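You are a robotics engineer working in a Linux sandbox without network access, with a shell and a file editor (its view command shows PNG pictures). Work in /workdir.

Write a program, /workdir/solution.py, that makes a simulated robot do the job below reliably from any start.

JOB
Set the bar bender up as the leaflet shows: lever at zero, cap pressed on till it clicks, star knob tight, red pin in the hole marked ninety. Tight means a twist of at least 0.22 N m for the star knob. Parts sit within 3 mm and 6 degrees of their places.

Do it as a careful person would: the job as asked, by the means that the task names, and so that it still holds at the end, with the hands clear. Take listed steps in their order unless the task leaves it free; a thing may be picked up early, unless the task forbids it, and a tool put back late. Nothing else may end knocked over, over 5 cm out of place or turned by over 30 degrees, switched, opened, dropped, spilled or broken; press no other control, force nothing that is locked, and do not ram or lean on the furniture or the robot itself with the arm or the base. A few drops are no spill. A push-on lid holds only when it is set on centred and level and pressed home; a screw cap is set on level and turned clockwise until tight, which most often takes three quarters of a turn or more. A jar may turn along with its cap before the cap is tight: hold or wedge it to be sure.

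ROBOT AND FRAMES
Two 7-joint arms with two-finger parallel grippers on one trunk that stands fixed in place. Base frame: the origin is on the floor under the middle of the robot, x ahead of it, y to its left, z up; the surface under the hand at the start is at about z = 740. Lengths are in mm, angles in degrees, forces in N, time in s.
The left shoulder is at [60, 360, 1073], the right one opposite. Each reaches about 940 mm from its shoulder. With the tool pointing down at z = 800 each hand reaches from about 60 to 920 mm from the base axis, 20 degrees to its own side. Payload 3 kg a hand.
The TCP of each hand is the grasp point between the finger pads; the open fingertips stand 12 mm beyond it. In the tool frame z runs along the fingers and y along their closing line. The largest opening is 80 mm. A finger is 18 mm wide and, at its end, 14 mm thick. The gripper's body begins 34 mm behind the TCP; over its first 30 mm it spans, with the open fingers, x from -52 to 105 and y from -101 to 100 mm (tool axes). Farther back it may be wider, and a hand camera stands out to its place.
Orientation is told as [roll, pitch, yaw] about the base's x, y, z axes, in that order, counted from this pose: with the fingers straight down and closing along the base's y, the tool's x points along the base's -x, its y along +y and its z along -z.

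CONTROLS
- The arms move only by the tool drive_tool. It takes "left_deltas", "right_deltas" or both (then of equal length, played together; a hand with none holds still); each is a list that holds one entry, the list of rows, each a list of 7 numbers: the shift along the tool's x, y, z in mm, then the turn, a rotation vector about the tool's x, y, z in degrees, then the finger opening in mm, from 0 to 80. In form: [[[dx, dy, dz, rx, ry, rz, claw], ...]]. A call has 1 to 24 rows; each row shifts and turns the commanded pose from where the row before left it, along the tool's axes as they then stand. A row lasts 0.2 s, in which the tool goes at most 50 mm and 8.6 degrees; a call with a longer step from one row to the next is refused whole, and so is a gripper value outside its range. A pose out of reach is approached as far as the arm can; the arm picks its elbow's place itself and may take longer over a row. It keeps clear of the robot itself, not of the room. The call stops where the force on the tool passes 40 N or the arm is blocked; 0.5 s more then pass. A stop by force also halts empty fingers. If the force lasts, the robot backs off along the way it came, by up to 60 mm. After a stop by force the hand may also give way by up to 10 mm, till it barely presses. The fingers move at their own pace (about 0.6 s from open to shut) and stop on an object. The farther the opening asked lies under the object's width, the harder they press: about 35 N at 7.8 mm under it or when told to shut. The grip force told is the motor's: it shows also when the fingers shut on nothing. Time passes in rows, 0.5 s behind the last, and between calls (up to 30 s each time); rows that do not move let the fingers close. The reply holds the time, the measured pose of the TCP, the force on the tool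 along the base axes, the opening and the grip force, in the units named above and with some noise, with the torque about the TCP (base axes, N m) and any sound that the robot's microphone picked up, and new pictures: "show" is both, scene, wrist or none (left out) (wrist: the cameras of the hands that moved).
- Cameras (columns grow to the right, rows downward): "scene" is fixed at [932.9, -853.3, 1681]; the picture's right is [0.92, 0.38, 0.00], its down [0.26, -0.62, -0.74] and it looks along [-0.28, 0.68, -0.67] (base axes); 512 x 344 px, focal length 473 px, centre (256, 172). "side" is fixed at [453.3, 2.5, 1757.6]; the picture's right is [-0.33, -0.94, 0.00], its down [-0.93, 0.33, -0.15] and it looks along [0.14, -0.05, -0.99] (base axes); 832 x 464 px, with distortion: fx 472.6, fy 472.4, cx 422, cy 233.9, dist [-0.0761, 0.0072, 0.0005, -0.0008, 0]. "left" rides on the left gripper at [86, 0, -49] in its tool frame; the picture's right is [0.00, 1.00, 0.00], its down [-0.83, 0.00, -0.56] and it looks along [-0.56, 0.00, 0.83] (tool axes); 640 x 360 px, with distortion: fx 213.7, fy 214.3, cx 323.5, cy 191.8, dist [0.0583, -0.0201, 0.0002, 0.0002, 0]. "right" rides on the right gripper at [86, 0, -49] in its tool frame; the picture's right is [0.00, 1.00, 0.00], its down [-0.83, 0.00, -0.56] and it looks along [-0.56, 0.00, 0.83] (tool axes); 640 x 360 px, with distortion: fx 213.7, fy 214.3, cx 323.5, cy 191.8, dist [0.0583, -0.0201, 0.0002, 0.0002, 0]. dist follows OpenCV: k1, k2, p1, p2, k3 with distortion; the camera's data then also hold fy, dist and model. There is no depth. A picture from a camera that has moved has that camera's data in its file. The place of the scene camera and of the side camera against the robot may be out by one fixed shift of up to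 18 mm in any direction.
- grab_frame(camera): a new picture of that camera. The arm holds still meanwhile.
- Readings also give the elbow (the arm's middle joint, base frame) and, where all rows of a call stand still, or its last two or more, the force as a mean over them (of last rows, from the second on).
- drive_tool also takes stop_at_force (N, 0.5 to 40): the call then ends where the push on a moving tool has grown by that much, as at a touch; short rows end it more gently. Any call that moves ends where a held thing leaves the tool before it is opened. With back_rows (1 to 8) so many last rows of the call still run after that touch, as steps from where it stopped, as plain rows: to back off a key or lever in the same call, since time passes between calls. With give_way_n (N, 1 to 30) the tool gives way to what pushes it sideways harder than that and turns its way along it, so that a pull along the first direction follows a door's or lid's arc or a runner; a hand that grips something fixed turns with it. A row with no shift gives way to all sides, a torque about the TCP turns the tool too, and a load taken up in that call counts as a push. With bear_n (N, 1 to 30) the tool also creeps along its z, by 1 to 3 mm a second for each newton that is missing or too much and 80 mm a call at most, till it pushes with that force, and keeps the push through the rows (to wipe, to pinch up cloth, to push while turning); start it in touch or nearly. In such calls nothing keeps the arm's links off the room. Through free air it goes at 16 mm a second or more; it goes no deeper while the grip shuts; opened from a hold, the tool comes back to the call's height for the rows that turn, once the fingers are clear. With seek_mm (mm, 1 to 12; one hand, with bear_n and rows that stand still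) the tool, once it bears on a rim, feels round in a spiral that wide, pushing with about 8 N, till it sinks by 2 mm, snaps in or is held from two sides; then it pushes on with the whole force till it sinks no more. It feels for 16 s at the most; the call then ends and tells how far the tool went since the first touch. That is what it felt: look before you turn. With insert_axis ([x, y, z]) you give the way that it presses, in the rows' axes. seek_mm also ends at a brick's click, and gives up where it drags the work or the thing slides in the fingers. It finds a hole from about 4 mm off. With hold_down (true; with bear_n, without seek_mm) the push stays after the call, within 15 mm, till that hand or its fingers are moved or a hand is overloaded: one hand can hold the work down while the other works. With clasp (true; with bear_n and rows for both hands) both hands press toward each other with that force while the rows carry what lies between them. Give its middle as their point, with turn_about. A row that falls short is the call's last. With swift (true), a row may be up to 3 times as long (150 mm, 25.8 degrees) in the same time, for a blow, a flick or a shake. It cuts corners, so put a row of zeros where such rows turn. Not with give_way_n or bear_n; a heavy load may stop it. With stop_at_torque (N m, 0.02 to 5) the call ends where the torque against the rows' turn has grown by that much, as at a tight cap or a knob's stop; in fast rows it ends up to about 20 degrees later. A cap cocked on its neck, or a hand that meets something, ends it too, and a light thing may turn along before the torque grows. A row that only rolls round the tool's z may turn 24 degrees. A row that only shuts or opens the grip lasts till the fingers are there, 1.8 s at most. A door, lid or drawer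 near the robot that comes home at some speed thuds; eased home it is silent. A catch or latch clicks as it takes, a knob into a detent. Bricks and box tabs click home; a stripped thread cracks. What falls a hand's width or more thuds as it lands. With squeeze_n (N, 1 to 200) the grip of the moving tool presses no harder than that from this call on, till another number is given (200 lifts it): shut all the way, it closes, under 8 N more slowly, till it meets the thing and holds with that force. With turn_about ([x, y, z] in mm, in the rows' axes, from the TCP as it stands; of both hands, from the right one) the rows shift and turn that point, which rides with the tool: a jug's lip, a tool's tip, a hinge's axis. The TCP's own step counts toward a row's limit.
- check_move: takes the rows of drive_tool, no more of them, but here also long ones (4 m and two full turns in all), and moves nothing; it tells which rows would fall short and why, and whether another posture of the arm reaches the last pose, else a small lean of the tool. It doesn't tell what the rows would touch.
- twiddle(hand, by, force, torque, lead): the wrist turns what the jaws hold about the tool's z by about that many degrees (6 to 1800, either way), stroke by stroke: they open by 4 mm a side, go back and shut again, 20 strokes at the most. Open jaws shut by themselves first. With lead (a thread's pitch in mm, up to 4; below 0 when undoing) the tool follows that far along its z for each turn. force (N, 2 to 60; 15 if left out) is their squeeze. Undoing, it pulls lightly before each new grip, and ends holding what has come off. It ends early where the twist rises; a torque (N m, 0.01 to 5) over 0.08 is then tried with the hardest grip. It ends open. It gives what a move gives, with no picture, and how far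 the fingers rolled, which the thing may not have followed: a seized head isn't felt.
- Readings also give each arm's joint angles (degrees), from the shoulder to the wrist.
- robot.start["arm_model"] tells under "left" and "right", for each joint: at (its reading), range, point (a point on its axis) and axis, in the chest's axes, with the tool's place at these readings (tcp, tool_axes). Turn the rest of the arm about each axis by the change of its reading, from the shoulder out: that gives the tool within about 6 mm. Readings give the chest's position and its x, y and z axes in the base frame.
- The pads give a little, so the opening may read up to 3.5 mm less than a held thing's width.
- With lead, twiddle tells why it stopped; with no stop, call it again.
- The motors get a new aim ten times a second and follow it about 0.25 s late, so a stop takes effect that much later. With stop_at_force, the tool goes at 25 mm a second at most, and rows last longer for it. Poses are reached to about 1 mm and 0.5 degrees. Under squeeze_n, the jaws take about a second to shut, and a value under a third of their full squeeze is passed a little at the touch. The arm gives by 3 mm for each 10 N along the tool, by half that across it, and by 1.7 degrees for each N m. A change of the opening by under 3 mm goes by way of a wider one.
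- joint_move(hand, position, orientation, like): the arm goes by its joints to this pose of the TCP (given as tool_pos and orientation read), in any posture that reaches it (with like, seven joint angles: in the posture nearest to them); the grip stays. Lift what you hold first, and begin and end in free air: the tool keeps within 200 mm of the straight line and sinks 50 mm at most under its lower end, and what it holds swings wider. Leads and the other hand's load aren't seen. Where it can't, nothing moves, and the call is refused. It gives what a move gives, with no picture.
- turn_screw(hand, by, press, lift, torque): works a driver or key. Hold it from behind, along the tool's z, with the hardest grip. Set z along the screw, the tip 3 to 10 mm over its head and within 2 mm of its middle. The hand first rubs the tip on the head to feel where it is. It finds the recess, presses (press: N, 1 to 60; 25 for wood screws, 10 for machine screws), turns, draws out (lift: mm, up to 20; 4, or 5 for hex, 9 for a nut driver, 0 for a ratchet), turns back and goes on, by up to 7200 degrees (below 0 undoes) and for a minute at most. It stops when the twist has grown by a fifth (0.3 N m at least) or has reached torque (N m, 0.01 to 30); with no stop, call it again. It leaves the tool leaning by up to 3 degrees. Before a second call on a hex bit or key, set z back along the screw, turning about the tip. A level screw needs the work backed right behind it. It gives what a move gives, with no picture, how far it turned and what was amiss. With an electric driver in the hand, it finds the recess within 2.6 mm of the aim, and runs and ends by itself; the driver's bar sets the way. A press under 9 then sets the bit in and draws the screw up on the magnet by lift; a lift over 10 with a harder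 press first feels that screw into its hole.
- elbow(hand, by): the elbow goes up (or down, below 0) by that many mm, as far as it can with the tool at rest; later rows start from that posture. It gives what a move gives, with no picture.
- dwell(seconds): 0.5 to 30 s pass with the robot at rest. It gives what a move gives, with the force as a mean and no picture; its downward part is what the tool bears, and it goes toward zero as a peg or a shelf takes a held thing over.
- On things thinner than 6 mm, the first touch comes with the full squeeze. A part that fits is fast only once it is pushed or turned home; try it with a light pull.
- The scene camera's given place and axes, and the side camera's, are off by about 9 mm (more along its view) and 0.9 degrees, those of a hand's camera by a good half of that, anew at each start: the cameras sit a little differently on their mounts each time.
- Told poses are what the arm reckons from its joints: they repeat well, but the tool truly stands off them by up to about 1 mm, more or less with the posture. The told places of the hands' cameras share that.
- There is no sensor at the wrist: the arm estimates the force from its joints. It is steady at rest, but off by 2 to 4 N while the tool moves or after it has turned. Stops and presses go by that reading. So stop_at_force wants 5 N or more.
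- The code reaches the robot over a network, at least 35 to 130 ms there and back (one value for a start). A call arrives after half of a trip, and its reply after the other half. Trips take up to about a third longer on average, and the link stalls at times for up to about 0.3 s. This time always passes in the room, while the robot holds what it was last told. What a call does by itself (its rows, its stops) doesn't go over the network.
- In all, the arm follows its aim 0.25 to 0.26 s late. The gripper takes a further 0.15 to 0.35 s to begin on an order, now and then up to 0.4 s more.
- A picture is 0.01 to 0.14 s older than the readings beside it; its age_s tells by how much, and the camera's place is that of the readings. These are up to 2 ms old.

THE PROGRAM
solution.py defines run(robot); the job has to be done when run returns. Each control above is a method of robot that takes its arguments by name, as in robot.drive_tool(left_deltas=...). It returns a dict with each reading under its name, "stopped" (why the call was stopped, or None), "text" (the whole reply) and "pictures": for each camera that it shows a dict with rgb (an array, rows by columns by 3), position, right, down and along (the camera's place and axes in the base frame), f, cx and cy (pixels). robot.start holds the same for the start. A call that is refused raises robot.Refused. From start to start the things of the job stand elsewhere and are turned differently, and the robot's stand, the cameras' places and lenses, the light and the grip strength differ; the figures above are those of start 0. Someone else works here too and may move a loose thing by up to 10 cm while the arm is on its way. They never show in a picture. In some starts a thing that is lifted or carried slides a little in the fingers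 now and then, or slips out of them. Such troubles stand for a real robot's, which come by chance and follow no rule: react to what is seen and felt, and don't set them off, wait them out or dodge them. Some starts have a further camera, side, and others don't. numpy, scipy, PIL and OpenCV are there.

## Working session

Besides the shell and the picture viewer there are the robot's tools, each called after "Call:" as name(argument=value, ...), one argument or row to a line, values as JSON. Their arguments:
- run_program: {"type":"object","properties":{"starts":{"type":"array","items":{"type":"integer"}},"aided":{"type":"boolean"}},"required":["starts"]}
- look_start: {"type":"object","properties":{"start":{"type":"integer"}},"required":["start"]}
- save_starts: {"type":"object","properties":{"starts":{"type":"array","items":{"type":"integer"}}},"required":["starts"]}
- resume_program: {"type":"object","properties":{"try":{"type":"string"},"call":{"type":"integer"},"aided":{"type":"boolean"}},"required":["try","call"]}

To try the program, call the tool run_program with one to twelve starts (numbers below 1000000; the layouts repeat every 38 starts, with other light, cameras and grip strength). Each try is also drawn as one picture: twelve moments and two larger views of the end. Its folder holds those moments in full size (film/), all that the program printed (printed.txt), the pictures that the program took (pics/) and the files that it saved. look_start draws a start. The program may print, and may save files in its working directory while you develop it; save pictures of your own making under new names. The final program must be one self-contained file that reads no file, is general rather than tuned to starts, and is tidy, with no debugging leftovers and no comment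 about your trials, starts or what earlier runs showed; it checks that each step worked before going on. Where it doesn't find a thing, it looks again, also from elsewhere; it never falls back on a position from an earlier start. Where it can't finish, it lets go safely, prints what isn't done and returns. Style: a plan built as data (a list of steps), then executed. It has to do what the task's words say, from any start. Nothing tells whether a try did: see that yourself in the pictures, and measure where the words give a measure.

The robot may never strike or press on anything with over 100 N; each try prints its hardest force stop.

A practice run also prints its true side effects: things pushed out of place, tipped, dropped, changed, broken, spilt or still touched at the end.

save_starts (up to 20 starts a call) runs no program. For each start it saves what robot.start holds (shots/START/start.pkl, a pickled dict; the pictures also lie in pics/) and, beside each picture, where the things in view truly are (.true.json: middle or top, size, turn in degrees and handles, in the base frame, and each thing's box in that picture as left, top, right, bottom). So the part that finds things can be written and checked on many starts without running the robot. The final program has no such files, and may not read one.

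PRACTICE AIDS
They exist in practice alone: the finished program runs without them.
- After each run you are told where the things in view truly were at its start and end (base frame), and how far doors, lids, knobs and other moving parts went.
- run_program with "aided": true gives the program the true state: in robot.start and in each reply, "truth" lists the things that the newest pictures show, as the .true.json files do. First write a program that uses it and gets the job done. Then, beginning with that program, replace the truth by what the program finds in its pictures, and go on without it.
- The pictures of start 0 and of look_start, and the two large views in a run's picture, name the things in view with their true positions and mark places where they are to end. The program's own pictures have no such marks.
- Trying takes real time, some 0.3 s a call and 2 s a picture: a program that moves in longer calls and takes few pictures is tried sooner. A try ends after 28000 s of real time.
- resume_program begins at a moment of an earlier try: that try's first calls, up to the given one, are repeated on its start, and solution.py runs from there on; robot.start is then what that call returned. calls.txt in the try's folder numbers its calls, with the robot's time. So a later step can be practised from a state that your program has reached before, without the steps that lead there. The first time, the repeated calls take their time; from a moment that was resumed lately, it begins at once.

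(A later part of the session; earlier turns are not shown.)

```bash
cd /workdir && ls && wc -l src/*.py dev/hooks.py dev/x2.py && cat build.sh && cat src/10_geometry.py src/20_things.py
```

```text
build.sh
dev
pics
runs
shots
solution.py
src
start0
summ.py
v
  255 src/10_geometry.py
  145 src/20_things.py
  375 src/30_vision.py
  201 src/40_arm.py
  333 src/50_bench.py
  497 src/60_job.py
   97 dev/hooks.py
   28 dev/x2.py
 1931 total
cd /workdir; cat src/*.py $EXTRA dev/hooks.py > solution.py
if [ -n "$1" ]; then python3 -c "
import pickle,glob
r,_,st='$1'.partition('.')
f=glob.glob('runs/%03d_start%s/log.pkl'%(int(r),st or '*'))[0]
s=pickle.load(open(f,'rb'))['states'][$2]
open('solution.py','a').write('_RESUME=%r\n'%(s,));print(f,'resume at call',s[1])"; fi
python3 -c "import solution"
"""Sets up the bar bender as its leaflet shows.

The hand cameras are calibrated on the base plate. Every part is found by fitting a 3-D model
to the pictures, measured again in the fingers, lowered into its place and checked there.
Lengths are in mm and angles in degrees; poses are 4 x 4 matrices.
"""
import itertools
import math
from dataclasses import dataclass, replace
from functools import cached_property, lru_cache
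from typing import Callable

import cv2
import numpy as np
from scipy.ndimage import gaussian_filter1d
from scipy.spatial import ConvexHull
from scipy.spatial.transform import Rotation

inv = np.linalg.inv
norm = np.linalg.norm
X, Y, Z = np.eye(3)


class Setback(Exception):
    """A step did not work out."""


# ---------------------------------------------------------------- poses

def unit(v):
    return v / np.maximum(norm(v, axis=-1, keepdims=True), 1e-9)


def pose_of(rotation, position):
    pose = np.eye(4)
    pose[:3, :3], pose[:3, 3] = rotation, position
    return pose


def shift(x=0.0, y=0.0, z=0.0):
    return pose_of(np.eye(3), (x, y, z))


def turn(x=0.0, y=0.0, z=0.0):
    """The pose that turns by this rotation vector."""
    return pose_of(cv2.Rodrigues(np.radians([x, y, z], dtype=float))[0], 0)


def apply(pose, points):
    return np.asarray(points, float) @ pose[:3, :3].T + pose[:3, 3]


def rotation_vector(pose):
    return Rotation.from_matrix(pose[:3, :3]).as_rotvec(degrees=True)


def yaw_of(pose):
    return np.degrees(np.arctan2(pose[1, 0], pose[0, 0]))


def level(pose):
    return shift(*pose[:3, 3]) @ turn(z=yaw_of(pose))


def angle_between(a, b):
    return np.degrees(np.arccos(np.clip(unit(a) @ unit(b), -1, 1)))


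def tilt_of(pose):
    return angle_between(pose[:3, 2], Z)


def nudged(pose, step):
    """The pose shifted by step[:3] and turned in place by step[3:], both in the outer axes."""
    return pose_of(turn(*step[3:])[:3, :3] @ pose[:3, :3], pose[:3, 3] + step[:3])


def step_between(a, b):
    return np.r_[b[:3, 3] - a[:3, 3], rotation_vector(b @ inv(a))]


# ---------------------------------------------------------------- shapes

COLOURS = ("red", "blue", "black", "dark", "white", "grey", "pale", "yellow", "brass", "brown", "shade",
           "lit", "odd", "wood")
MIRRORING = {"pale": "odd", "brass": "odd", "black": "dark"}  # how shiny faces look unless they face up
SIDE_COLOURS = np.array([COLOURS.index(MIRRORING.get(colour, colour)) for colour in COLOURS])


def circle(radius, x=0.0, y=0.0, corners=40):
    angles = np.arange(corners) * 2 * np.pi / corners
    return np.c_[x + radius * np.cos(angles), y + radius * np.sin(angles)]


def rectangle(length, width, x=0.0, y=0.0):
    return np.array([(1, 1), (-1, 1), (-1, -1), (1, -1)]) * (length / 2, width / 2) + (x, y)


def at_height(outline, z):
    return np.c_[outline, np.full(len(outline), float(z))]


class Solid:
    """An outline drawn up from `low` to `high`, with its lower and upper edges rounded off by `bevels`."""

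    def __init__(self, outline, low, high, colour=None, bevels=(0, 0), place=np.eye(4)):
        outline = np.asarray(outline, float)
        inward = unit(outline.mean(0) - outline)
        rings = []
        for z, bevel, way in ((low, bevels[0], -1), (high, bevels[1], 1)):
            for angle in np.radians((0, 30, 60, 90) if bevel else (0,))[::way]:
                rings.append(at_height(outline + inward * bevel * (1 - np.cos(angle)),
                                       z - way * bevel * (1 - np.sin(angle))))
        self.rings, self.axis = apply(place, rings), place[:3, 2]
        self.corners = self.rings.reshape(-1, 3)
        self.planes = np.unique(ConvexHull(self.corners).equations.round(3), axis=0)
        self.middle = self.corners.mean(0)
        self.radius = norm(self.corners - self.middle, axis=1).max()
        self.colour = colour

    def lines(self):
        """Yields the edges as: start, end, and the normals of the two faces that meet there."""
        ahead = np.roll(self.rings, -1, 1)
        sides = unit(np.cross((ahead - self.rings)[:-1], np.diff(self.rings, axis=0)))
        top = np.broadcast_to(self.axis, sides[:1].shape)
        faces = np.concatenate([-top, sides, top])
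        for k, ring in enumerate(self.rings):
            yield from zip(ring, ahead[k], faces[k], faces[k + 1])
        for k, side in enumerate(sides):
            yield from zip(self.rings[k], self.rings[k + 1], np.roll(side, 1, 0), side)

    def surface(self, spacing):
        """Points strewn over the surface, with their normals."""
        ends = [np.broadcast_to(ring.mean(0), ring.shape)[None] for ring in self.rings[[0, -1]]]
        rings = np.concatenate([ends[0], self.rings, ends[1]])
        ahead = np.roll(rings, -1, 1)
        triangles = np.concatenate([np.stack([rings[:-1], ahead[:-1], ahead[1:]], 2),
                                    np.stack([rings[:-1], ahead[1:], rings[1:]], 2)]).reshape(-1, 3, 3)
        normals = np.cross(triangles[:, 1] - triangles[:, 0], triangles[:, 2] - triangles[:, 0])
        area = np.cumsum(norm(normals, axis=1)) / 2
        chosen = np.searchsorted(area, np.arange(spacing ** 2 / 2, area[-1], spacing ** 2))
        mix = np.random.default_rng(0).dirichlet((1, 1, 1), len(chosen))
        return np.einsum("ij,ijk->ik", mix, triangles[chosen]), unit(normals[chosen])

    def distances(self, points):
        """About how far outside the solid the points are."""
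        return (points @ self.planes[:, :3].T + self.planes[:, 3]).max(1)

    def hides(self, points, eye, skin=0.1):
        """Which of the points lie behind or inside this solid, grown by `skin`, seen from the eye."""
        start = points @ self.planes[:, :3].T + self.planes[:, 3] - skin
        slope = (eye - points) @ self.planes[:, :3].T
        crossing = -start / np.where(np.abs(slope) < 1e-9, 1e-9, slope)
        return np.where(slope < 0, crossing, 0).max(1) < np.where(slope >= 0, crossing, 1).min(1)


@dataclass
class Mark:
    """A label, a patch or the mouth of a hole on a level face of a shape's first solid, which looks up or down."""
    outline: np.ndarray
    z: float
    colour: str = None
    facing: int = 1
    edged: bool = True

    def lines(self):
        ring = at_height(self.outline, self.z)
        for start, end in zip(ring, np.roll(ring, -1, 0)) if self.edged else ():
            yield start, end, self.facing * Z, self.facing * Z

    def covers(self, points):
        low, high = self.outline.min(0) - 1, self.outline.max(0) + 1
        return (np.abs(points[:, 2] - self.z) < 0.5) & ((points[:, :2] > low) & (points[:, :2] < high)).all(1)

    def surface(self, _spacing):
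        rim = self.outline[::len(self.outline) // 4]
        return at_height((rim + self.outline.mean(0)) / 2, self.z), np.tile(self.facing * Z, (len(rim), 1))


def bore(radius, height, x=0.0, y=0.0, colour="shade"):
    mouth = circle(radius, x, y, 32)
    return [Mark(mouth, height, colour), Mark(mouth, 0, colour, -1)]


class Shape:
    """Solids and marks, sampled into the edge points and coloured points that a camera may see."""

    def __init__(self, solids, marks=(), spacing=2.5, spin=0):
        self.solids = solids
        self.spin = spin  # how far it may have rolled about its own axis, however it lies
        self.corners = np.vstack([solid.corners for solid in solids])
        self.is_round = all(solid.distances(apply(turn(z=30), solid.corners)).max() < 0.2 for solid in solids)
        shown = [(index, solid) for index, solid in enumerate(solids) if solid.colour]
        edges, spots = [], []
        for owner, source in shown + [(0, mark) for mark in marks]:
            for start, end, one, other in source.lines():
                count = max(1, round(norm(end - start) / spacing))
                sharp = isinstance(source, Mark) or one @ other < 0.5
                edges += [[*(start + (end - start) * (k + 0.5) / count), *(end - start) / count,
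                           *one, *other, sharp, owner] for k in range(count)]
            if source.colour:
                points, normals = source.surface(1.6 * spacing)
                bare = sum((mark.covers(points) for mark in marks if mark is not source), np.zeros(len(points))) == 0
                spots += [[*point, *normal, COLOURS.index(source.colour), owner]
                          for point, normal in zip(points[bare], normals[bare])]
        self.edges, self.spots = np.array(edges), np.array(spots)

    def heights(self, pose):
        """The lowest and the highest z of the shape in this pose."""
        heights = apply(pose, self.corners)[:, 2]
        return heights.min(), heights.max()

    def middle(self, pose):
        return apply(pose, self.corners.mean(0))

    def _unhidden(self, rows, pose, view):
        eye = apply(inv(pose), view.eye)
        seen = view.shows(apply(pose, rows[:, :3]), self)
        for index, solid in enumerate(self.solids):
            others = rows[:, -1] != index
            seen[others] &= ~solid.hides(rows[others, :3], eye)
        return rows[seen]

    def seen_edges(self, pose, view):
        """Middles and spans, in the shape's own frame, of the bits of edge that the view shows."""
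        sight = unit(apply(inv(pose), view.eye) - self.edges[:, :3])
        one, other = ((sight * self.edges[:, k:k + 3]).sum(1) for k in (6, 9))
        outline = (one > 0) != (other > 0)
        crease = (self.edges[:, 12] > 0) & (np.minimum(one, other) > 0.15)
        edges = self._unhidden(self.edges[outline | crease], pose, view)
        return edges[:, :3], edges[:, 3:6]

    def halo(self, pose, view):
        """Points that the view shows just outside the shape's outline."""
        points, _ = self.seen_edges(pose, view)
        points = points[::2] + 4 * unit(points[::2] - self.corners.mean(0))
        eye = apply(inv(pose), view.eye)
        return points[~np.any([solid.hides(2 * points - eye, eye, 2) for solid in self.solids], 0)]

    def seen_spots(self, pose, view):
        """The points that the view shows, their colours, and which share they are of those facing it."""
        sight = unit(apply(inv(pose), view.eye) - self.spots[:, :3])
        facing = self.spots[(sight * self.spots[:, 3:6]).sum(1) > 0.3]
        spots = self._unhidden(facing, pose, view)
        colours = spots[:, 6].astype(int)
        colours = np.where(spots[:, 3:6] @ pose[2, :3] > 0.9, colours, SIDE_COLOURS[colours])
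        return spots[:, :3], colours, len(spots) / max(1, len(facing))


def box(x, y, z, colour=None, place=np.eye(4)):
    """A solid that spans the three ranges."""
    outline = rectangle(abs(x[1] - x[0]), abs(y[1] - y[0]), np.mean(x), np.mean(y))
    return Solid(outline, *z, colour, place=place)


# ---------------------------------------------------------------- the things of the job

TABLE_Z = 740.0
PLATE_THICKNESS = 16.0
HOLE_90 = (66.9, 20.7)

PLATE = Shape(
    [box((-95, 115), (-135, 115), (-PLATE_THICKNESS, 0), "grey"),
     Solid(circle(7.7, corners=16), 0, 44.5), Solid(circle(4, corners=12), 44.5, 58),
     *(Solid(circle(4, x, -43.1, 12), 0, 22) for x in (-46.2, -70.2)),
     *(Solid(circle(7.5, x, y, 8), 0, 5) for x in (-81, 101) for y in (-121, 101))],
    [*(Mark(rectangle(15.3, 26.2, x, y), 0.4, "white") for x, y in ((89.25, 27.3), (82.35, -43.7), (43.85, 82.4))),
     *(Mark(rectangle(15.3, 16, x, -115.1), 0.4, "yellow") for x in (-22, 22)),
     *(Mark(circle(5.1, x, y, 16), 0, "shade") for x, y in (HOLE_90, (61.8, -32.8), (32.8, 61.9))),
     Mark(rectangle(16.2, 75.4, -70.1, 40.1), 0.4, "white")],
    spacing=5)

LEVER = Shape(
    [Solid([(-22, -12), (-12, -22), (62, -22), (85, -10), (85, 10), (62, 22), (-12, 22), (-22, 12)], 0, 10, "black"),
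     box((70, 160), (-10, 10), (0, 10), "black"),
     Solid(circle(12), 151, 235, "red", (2, 4), shift(z=12) @ turn(y=90)),
     Solid(circle(5, 46.5, 0, 20), 10, 45, "pale", (0, 0.8))],
    bore(8.3, 10, colour=None), spacing=4)
ROLLER = Shape([Solid(circle(18, corners=48), 0, 26, "brass", (1, 1))], bore(5.4, 26))
ROLL = Shape([Solid(circle(24.6, corners=56), 0, 26, "pale")], bore(8.3, 26), spacing=3)
WASHER = Shape([Solid(circle(16), 0, 9, "pale")], bore(8.3, 9, colour=None), spacing=2)
CAP = Shape([Solid(circle(10.8), 0, 14.8, "yellow", (0, 1.2))],
            [Mark(circle(5.5), 0, "shade", facing=-1), Mark(circle(5.5), 14.8, "lit", edged=False)], spacing=1.5)
STAR = circle(19.7 - 1.7 * np.cos(6 * np.arange(72) * np.pi / 36), corners=72)
KNOB = Shape([Solid(STAR, 16, 28, "black", (1.5, 1.5)), Solid(circle(11.8, corners=32), 0, 16, "black")], spin=15)
BLOCK = Shape([box((-14, 14), (-24, 24), (0, 36), "blue")], bore(4.4, 36, 0, 12) + bore(4.4, 36, 0, -12), spacing=3)
PIN = Shape([Solid(circle(10.8), 28.4, 56, "red", (3.6, 4.7)),
             Solid(circle(4.8, corners=20), 0, 28.4, "pale", (1.8, 0))], spacing=2)
HOLDER = Shape([box((-25, 25), (-25, 25), (0, 30), "brown")], bore(5.5, 30)[:1], spacing=4)
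LEAFLET_LEAN = turn(y=-63)
LEAFLET = Shape([box((0, 297), (-210, 210), (-0.4, 0), "grey", LEAFLET_LEAN),
                 box((0, 297), (-210, 210), (-8, -1), place=LEAFLET_LEAN)], spacing=12)


@dataclass
class Fixture:
    """A large thing that stays where it is, with the patches of colour that tell it from above."""
    name: str
    shape: Shape
    pattern: list
    yaws: range
    middle: tuple = (0, 0)
    flips: tuple = (0,)


BASE = Fixture("base plate", PLATE,
               [("grey", rectangle(200, 240, 10, -10)), *(("grey", rectangle(20, 230, x, -10)) for x in (-85, 105)),
                *(("grey", rectangle(190, 20, 10, y)) for y in (-125, 105)),
                *(("wood", rectangle(14, 230, x, -10)) for x in (-108, 128)),
                *(("wood", rectangle(190, 14, 10, y)) for y in (-150, 130))],
               range(-90, 90, 4), (10, -10), (0, 180))
SHEET = Fixture("leaflet", LEAFLET,
                [*(("grey", rectangle(40, 130, 24, y)) for y in (-135, 0, 135)), ("wood", rectangle(14, 410, -10)),
                 *(("wood", rectangle(20, 22, 8, y)) for y in (-232, 232))], range(-45, 46, 3))


@dataclass
class Rest:
    """A way to lie on the table, and a spot of the thing, of this colour and radius, that shows then."""
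    attitude: np.ndarray
    cue: tuple
    colour: str
    size: float
    yaws: range = range(1)
    slide: tuple = ()


@dataclass(eq=False)
class Thing:
    """A loose thing. A part of the bender also tells how it is held and where it belongs."""
    name: str
    shape: Shape
    rests: list                 # upright first, then as it may lie after a fall
    pinch: tuple = None         # where the middle of the pads goes
    grips: tuple = ()           # the hand's yaws against the part, each with the width between the pads
    seat: np.ndarray = None     # its pose on its carrier
    carrier: "Thing" = None     # the plate, if none is named
    alike: range = range(1)     # turns that leave it as good as the same
    entry: float = 0.0          # height over its seat at which the close fit begins
    proud: float = 0.0          # height over its seat at which it rests till it is pressed or screwed home
    seek: float = 4.0           # how widely it may be rubbed round to find the fit
    steady: float = 45.0        # greatest tilt from which it settles upright

    def resting(self, attitude):
        return shift(z=-self.shape.heights(attitude)[0]) @ attitude


UPRIGHT, ON_ITS_SIDE, UPSIDE_DOWN = np.eye(4), turn(y=90), turn(y=180)
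ROUND = range(0, 360, 10)
SIXTH_TURN, HALF_TURN, FULL_TURN = range(0, 60, 10), range(0, 180, 15), range(0, 360, 15)
FACING_THE_ROBOT = range(90, 270, 15)


def grips(yaws, width):
    return tuple((yaw, width) for yaw in yaws)


BENDING_LEVER = Thing(
    "bending lever", LEVER, [Rest(UPRIGHT, (193, 0, 14), "red", 12, range(0, 360, 5), tuple(range(-40, 41, 8)))],
    (46.5, 0, 33), grips((90, 270), 10), turn(z=-90), entry=44.5, seek=0)
LEVER_HANDLE = replace(BENDING_LEVER, pinch=(185, 0, 13), grips=grips((0, 180), 24))
COUNTER_ROLLER = Thing(
    "counter roller", ROLLER,
    [Rest(UPRIGHT, (0, 0, 26), "shade", 5), Rest(ON_ITS_SIDE, (0, 0, 13), "yellow", 14, FACING_THE_ROBOT)],
    (0, 0, 16), grips(ROUND, 36), shift(46.5, 0, 10), BENDING_LEVER, ROUND, entry=35)
RETAINING_CAP = Thing(
    "retaining cap", CAP,
    [Rest(UPRIGHT, (0, 0, 8), "yellow", 11), Rest(UPSIDE_DOWN, (0, 0, 7), "yellow", 11),
     Rest(ON_ITS_SIDE, (0, 0, 7.5), "yellow", 10, FULL_TURN)],
    (0, 0, 9), grips(ROUND, 22), shift(46.5, 0, 36), BENDING_LEVER, ROUND, entry=9, proud=1)
FORMING_ROLL = Thing(
    "forming roll", ROLL,
    [Rest(UPRIGHT, (0, 0, 26), "shade", 8),
     *(Rest(ON_ITS_SIDE, (0, 0, 13), colour, 18, FACING_THE_ROBOT) for colour in ("pale", "odd"))],
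    (0, 0, 17), grips(ROUND, 50), shift(z=10), alike=ROUND, entry=34.5)
NYLON_WASHER = Thing(
    "nylon washer", WASHER,
    [Rest(UPRIGHT, (0, 0, 7), "white", 16), Rest(ON_ITS_SIDE, (0, 0, 4.5), "white", 10, FACING_THE_ROBOT)],
    (0, 0, 4.5), grips(ROUND, 32), shift(z=36), alike=ROUND, entry=8.5)
STAR_KNOB = Thing(
    "star knob", KNOB,
    [Rest(UPRIGHT, (0, 0, 21), "black", 16, SIXTH_TURN), Rest(UPSIDE_DOWN, (0, 0, 16), "black", 16, SIXTH_TURN),
     *(Rest(turn(y=tilt) @ turn(z=spin), (0, 0, 17), "black", 16, FULL_TURN) for tilt in (65, 90) for spin in (15, 45))],
    (0, 0, 22), grips(ROUND, 39), shift(z=45), alike=ROUND, entry=13, proud=7.3, steady=28)
STOP_BLOCK = Thing(
    "stop block", BLOCK,
    [Rest(UPRIGHT, (0, 0, 20), "blue", 16, HALF_TURN), Rest(ON_ITS_SIDE, (0, 0, 18), "blue", 16, FACING_THE_ROBOT),
     Rest(ON_ITS_SIDE @ turn(z=90), (0, 0, 18), "blue", 16, FACING_THE_ROBOT)],
    (0, 0, 26), grips((90, 270), 28) + grips((0, 180), 48), shift(-58.2, -43.1) @ turn(z=90),
    alike=range(0, 360, 180), entry=22, steady=30)
ANGLE_PIN = Thing(
    "angle pin", PIN,
    [Rest(UPRIGHT, (0, 0, 43), "red", 11), Rest(UPSIDE_DOWN, (0, 0, 43), "red", 11),
     *(Rest(turn(y=tilt), (0, 0, 43), "red", 11, FULL_TURN) for tilt in (79, 90))],
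    (0, 0, 44), grips(ROUND, 22), shift(*HOLE_90, -PLATE_THICKNESS), alike=ROUND, entry=16, steady=4)
PIN_BLOCK = Thing("pin block", HOLDER, [Rest(UPRIGHT, (0, 0, 30), "shade", 5, range(0, 90, 10))])
THINGS = (BENDING_LEVER, STOP_BLOCK, PIN_BLOCK, FORMING_ROLL, COUNTER_ROLLER, STAR_KNOB, NYLON_WASHER,
          RETAINING_CAP, ANGLE_PIN)
```

```bash
cd /workdir && cat src/40_arm.py
```

```text
# ---------------------------------------------------------------- the arms

FINGERS_DOWN = turn(y=180)
FINGERTIP = 12.0
WIDE_OPEN = 80.0
UPPER_ARM, FOREARM = 326.5, 392.5


def tool_pose(position, yaw=0.0, lean=0.0):
    """Fingers down, turned by `yaw`; a positive lean tips the hand over to its camera's side."""
    return shift(*position) @ turn(z=yaw) @ turn(y=-lean) @ FINGERS_DOWN


@dataclass
class Posture:
    wrist: np.ndarray
    spare: float  # reach that is left
    bend: float   # of the hand against the forearm
    roll: float   # of the last joint, from the middle of its range

    @property
    def is_possible(self):
        return self.spare > 4 and self.bend > 25 and abs(self.roll) < 154

    @property
    def strain(self):
        return 2 * (ramp(self.spare, 40, 4) + ramp(self.bend, 45, 25) + ramp(abs(self.roll), 120, 154))


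class Link:
    """Calls the robot and keeps its newest readings and all that it heard."""

    def __init__(self, robot):
        self.robot = robot
        self.readings = dict(robot.start)
        self.sounds = ""

    def call(self, control, **arguments):
        try:
            reply = getattr(self.robot, control)(**arguments)
        except self.robot.Refused as refusal:
            raise Setback(f"{control} was refused: {refusal}") from refusal
        self.readings.update(reply)
        self.sounds += str(reply.get("heard", ""))
        return reply


class Arm:
    """One arm with its gripper and camera. Its poses are the told ones plus the calibrated offset."""

    def __init__(self, link, side):
        self.link, self.side = link, side
        self.outward = 1 if side == "left" else -1
        start = link.robot.start
        chest = pose_of(np.transpose(start["chest axes"]), start["chest position"])
        self.shoulder = apply(chest, start["arm_model"][side]["point"][0])
        self.easy_joints = self.reading("joint angles")
        self.mount, self.offset = CAMERA_MOUNT, np.zeros(3)
        self.aim, self.claw = self.pose, WIDE_OPEN
        self.hold = None
        self.shunned = []

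    def reading(self, name):
        return np.array(self.link.readings[f"{self.side}_{name}"], float)

    @property
    def pose(self):
        rotation = Rotation.from_euler("xyz", self.reading("orientation"), degrees=True).as_matrix()
        return pose_of(rotation, self.reading("tool_pos") + self.offset) @ FINGERS_DOWN

    @property
    def opening(self):
        return float(self.reading("gripper_width"))

    def still_holds(self):
        return self.opening > 0.6 * self.hold.width

    def posture(self, pose):
        """How the arm would stand for a pose of the tool, with its elbow up."""
        axis, flange = pose[:3, 2], apply(pose, (0, 0, -207))
        wrist = flange + 88 * unit(self.shoulder - flange)
        for _ in range(3):
            x, y, z = wrist - self.shoulder
            span = math.hypot(x, y, z)
            fold = math.acos(min(1, (span ** 2 + FOREARM ** 2 - UPPER_ARM ** 2) / (2 * span * FOREARM)))
            slope, bearing = math.asin(z / span) - fold - 0.21, math.atan2(y, x)
            forearm = np.array([math.cos(slope) * math.cos(bearing), math.cos(slope) * math.sin(bearing), math.sin(slope)])
            ahead = unit(forearm - axis * (forearm @ axis))
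            wrist = flange - 88 * ahead
        roll = np.degrees(np.arctan2(-ahead @ pose[:3, 1], -ahead @ pose[:3, 0])) + 45 * self.outward
        return Posture(wrist, UPPER_ARM + FOREARM - norm(wrist - self.shoulder), angle_between(forearm, axis),
                       (roll + 180) % 360 - 180)

    def is_twisted(self):
        """Whether the arm has wound itself into a posture far from the one with its elbow up."""
        return (np.abs(self.reading("joint angles")[[0, 1, 2, 4]]) > (85, 80, 75, 100)).any()

    def go_by_joints(self, pose):
        """Takes up a pose with the fingers straight down, in an easy posture."""
        self.link.call("joint_move", hand=self.side, position=(pose[:3, 3] - self.offset).tolist(),
                       orientation=[0.0, 0.0, 0.0], like=self.easy_joints.tolist())
        self.aim = self.pose

    def shuns(self, pose):
        """Whether a pose much like this one has been found wanting."""
        return any(norm((pose - other)[:2, 3]) < 15 and norm((pose - other)[:3, :3]) < 0.4 for other in self.shunned)

    def can_visit(self, *goals):
        """Asks the robot whether the hand gets to these poses in turn; shuns the first that it would fall short of."""
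        poses = [self.aim]
        for goal in goals:
            poses += self.between(poses[-1], goal, (1 / 3, 2 / 3, 1))
            reply = self.link.call("check_move", **self.rows(poses[1:]))
            if f"row {len(poses) - 1}:" in reply["text"]:
                self.shunned.append(goal)
                return False
        return True

    def between(self, start, goal, shares):
        """Poses on the way from start to goal, turning the way round that the last joint allows."""
        swing = turn(*unit(np.cross(start[:3, 2], goal[:3, 2])) * angle_between(start[:3, 2], goal[:3, 2]))
        spin = yaw_of(inv(start) @ inv(swing) @ goal)
        spin += 360 * round((self.posture(start).roll - self.posture(goal).roll - spin) / 360)
        step = np.r_[goal[:3, 3] - start[:3, 3], rotation_vector(swing)]
        return [nudged(start, step * share) @ turn(z=spin * share) for share in shares]

    def track(self, start, goal, pace, ease=True):
        """The poses, one for each row, that lead to the goal at `pace` mm a row at most."""
        probe = self.between(start, goal, (0, 0.1))
        step = 10 * step_between(*probe)
        rows = max(norm(step[:3]) / pace, norm(step[3:]) / 7.5, 1)
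        shares = np.linspace(0, 1, int(np.ceil(rows * (1.35 if ease else 1))) + 1)[1:]
        if ease:
            shares -= 0.33 * np.sin(2 * np.pi * shares) / (2 * np.pi)
        return self.between(start, goal, shares)

    def rows(self, poses):
        steps = [inv(before) @ after for before, after in zip([self.aim, *poses], poses)]
        rows = [[*step[:3, 3], *rotation_vector(step), self.claw] for step in steps]
        return {f"{self.side}_deltas": [np.round(rows, 4).tolist()]}

    def drive(self, poses, **options):
        """Goes through the poses, a row for each, and returns the last reply."""
        for first in range(0, len(poses), 24):
            stretch = poses[first:first + 24]
            reply = self.link.call("drive_tool", **self.rows(stretch), **options)
            self.aim = stretch[-1]
            miss = step_between(self.aim, self.pose)
            if reply["stopped"] or "bear_n" in options or norm(miss[:3]) > 12 or norm(miss[3:]) > 3:
                self.aim = self.pose
                break
        return reply

    def move(self, *goals, pace=45.0):
        """Moves through free air by way of the goals, and allows for the error left in the moves that follow."""
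        poses = [self.aim]
        for goal in goals:
            if goal is goals[-1] or norm(step_between(poses[-1], goal)) > 0.1:
                poses += self.track(poses[-1], goal, pace)
        reply = self.drive(poses[1:])
        miss = step_between(goals[-1], self.pose)
        if reply["stopped"] or norm(miss[:3]) > 9 or norm(miss[3:]) > 2.5:
            self.aim = self.pose
            if not reply["stopped"]:
                self.shunned.append(goals[-1])
            raise Setback(reply["stopped"] or f"the {self.side} hand fell short by {norm(miss[:3]):.0f} mm")
        self.aim = nudged(self.aim, miss * (1 if norm(miss) > 2 else 0.6))

    def creep(self, goal, force):
        """Goes to the goal, very slowly at both ends, or till it is pushed with this force; tells if it got there."""
        length = max(norm((goal - self.aim)[:3, 3]), 1)
        marks = [0]
        while marks[-1] < length:
            marks.append(marks[-1] + (4 if 3 < marks[-1] < length - 7 else 1))
        poses = self.between(self.aim, goal, np.minimum(marks[1:], length) / length)
        return not self.drive(poses, stop_at_force=force)["stopped"]

    def rise(self, height):
        """Goes straight up, out of any touch, and takes its aim afresh from where it then stands."""
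        self.drive(self.track(self.aim, shift(z=height) @ self.aim, 10))
        self.aim = self.pose

    def pause(self, rows=1, **options):
        return self.drive([self.aim] * rows, **options)

    def set_claw(self, opening, squeeze=200):
        self.claw = min(opening, WIDE_OPEN)
        self.pause(2, squeeze_n=squeeze)

    def unwind(self):
        """Rolls the hand back to the middle of the last joint's range."""
        by = (self.reading("joint angles")[6] + 45) * self.outward
        self.drive([self.aim @ turn(z=angle) for angle in np.linspace(0, by, int(abs(by) / 20) + 2)[1:]])

    def look(self):
        return self.view_of(self.pause(2, show="wrist"))

    def view_of(self, reply):
        return View(reply["pictures"][self.side], self.pose, self.mount, self.opening)
```

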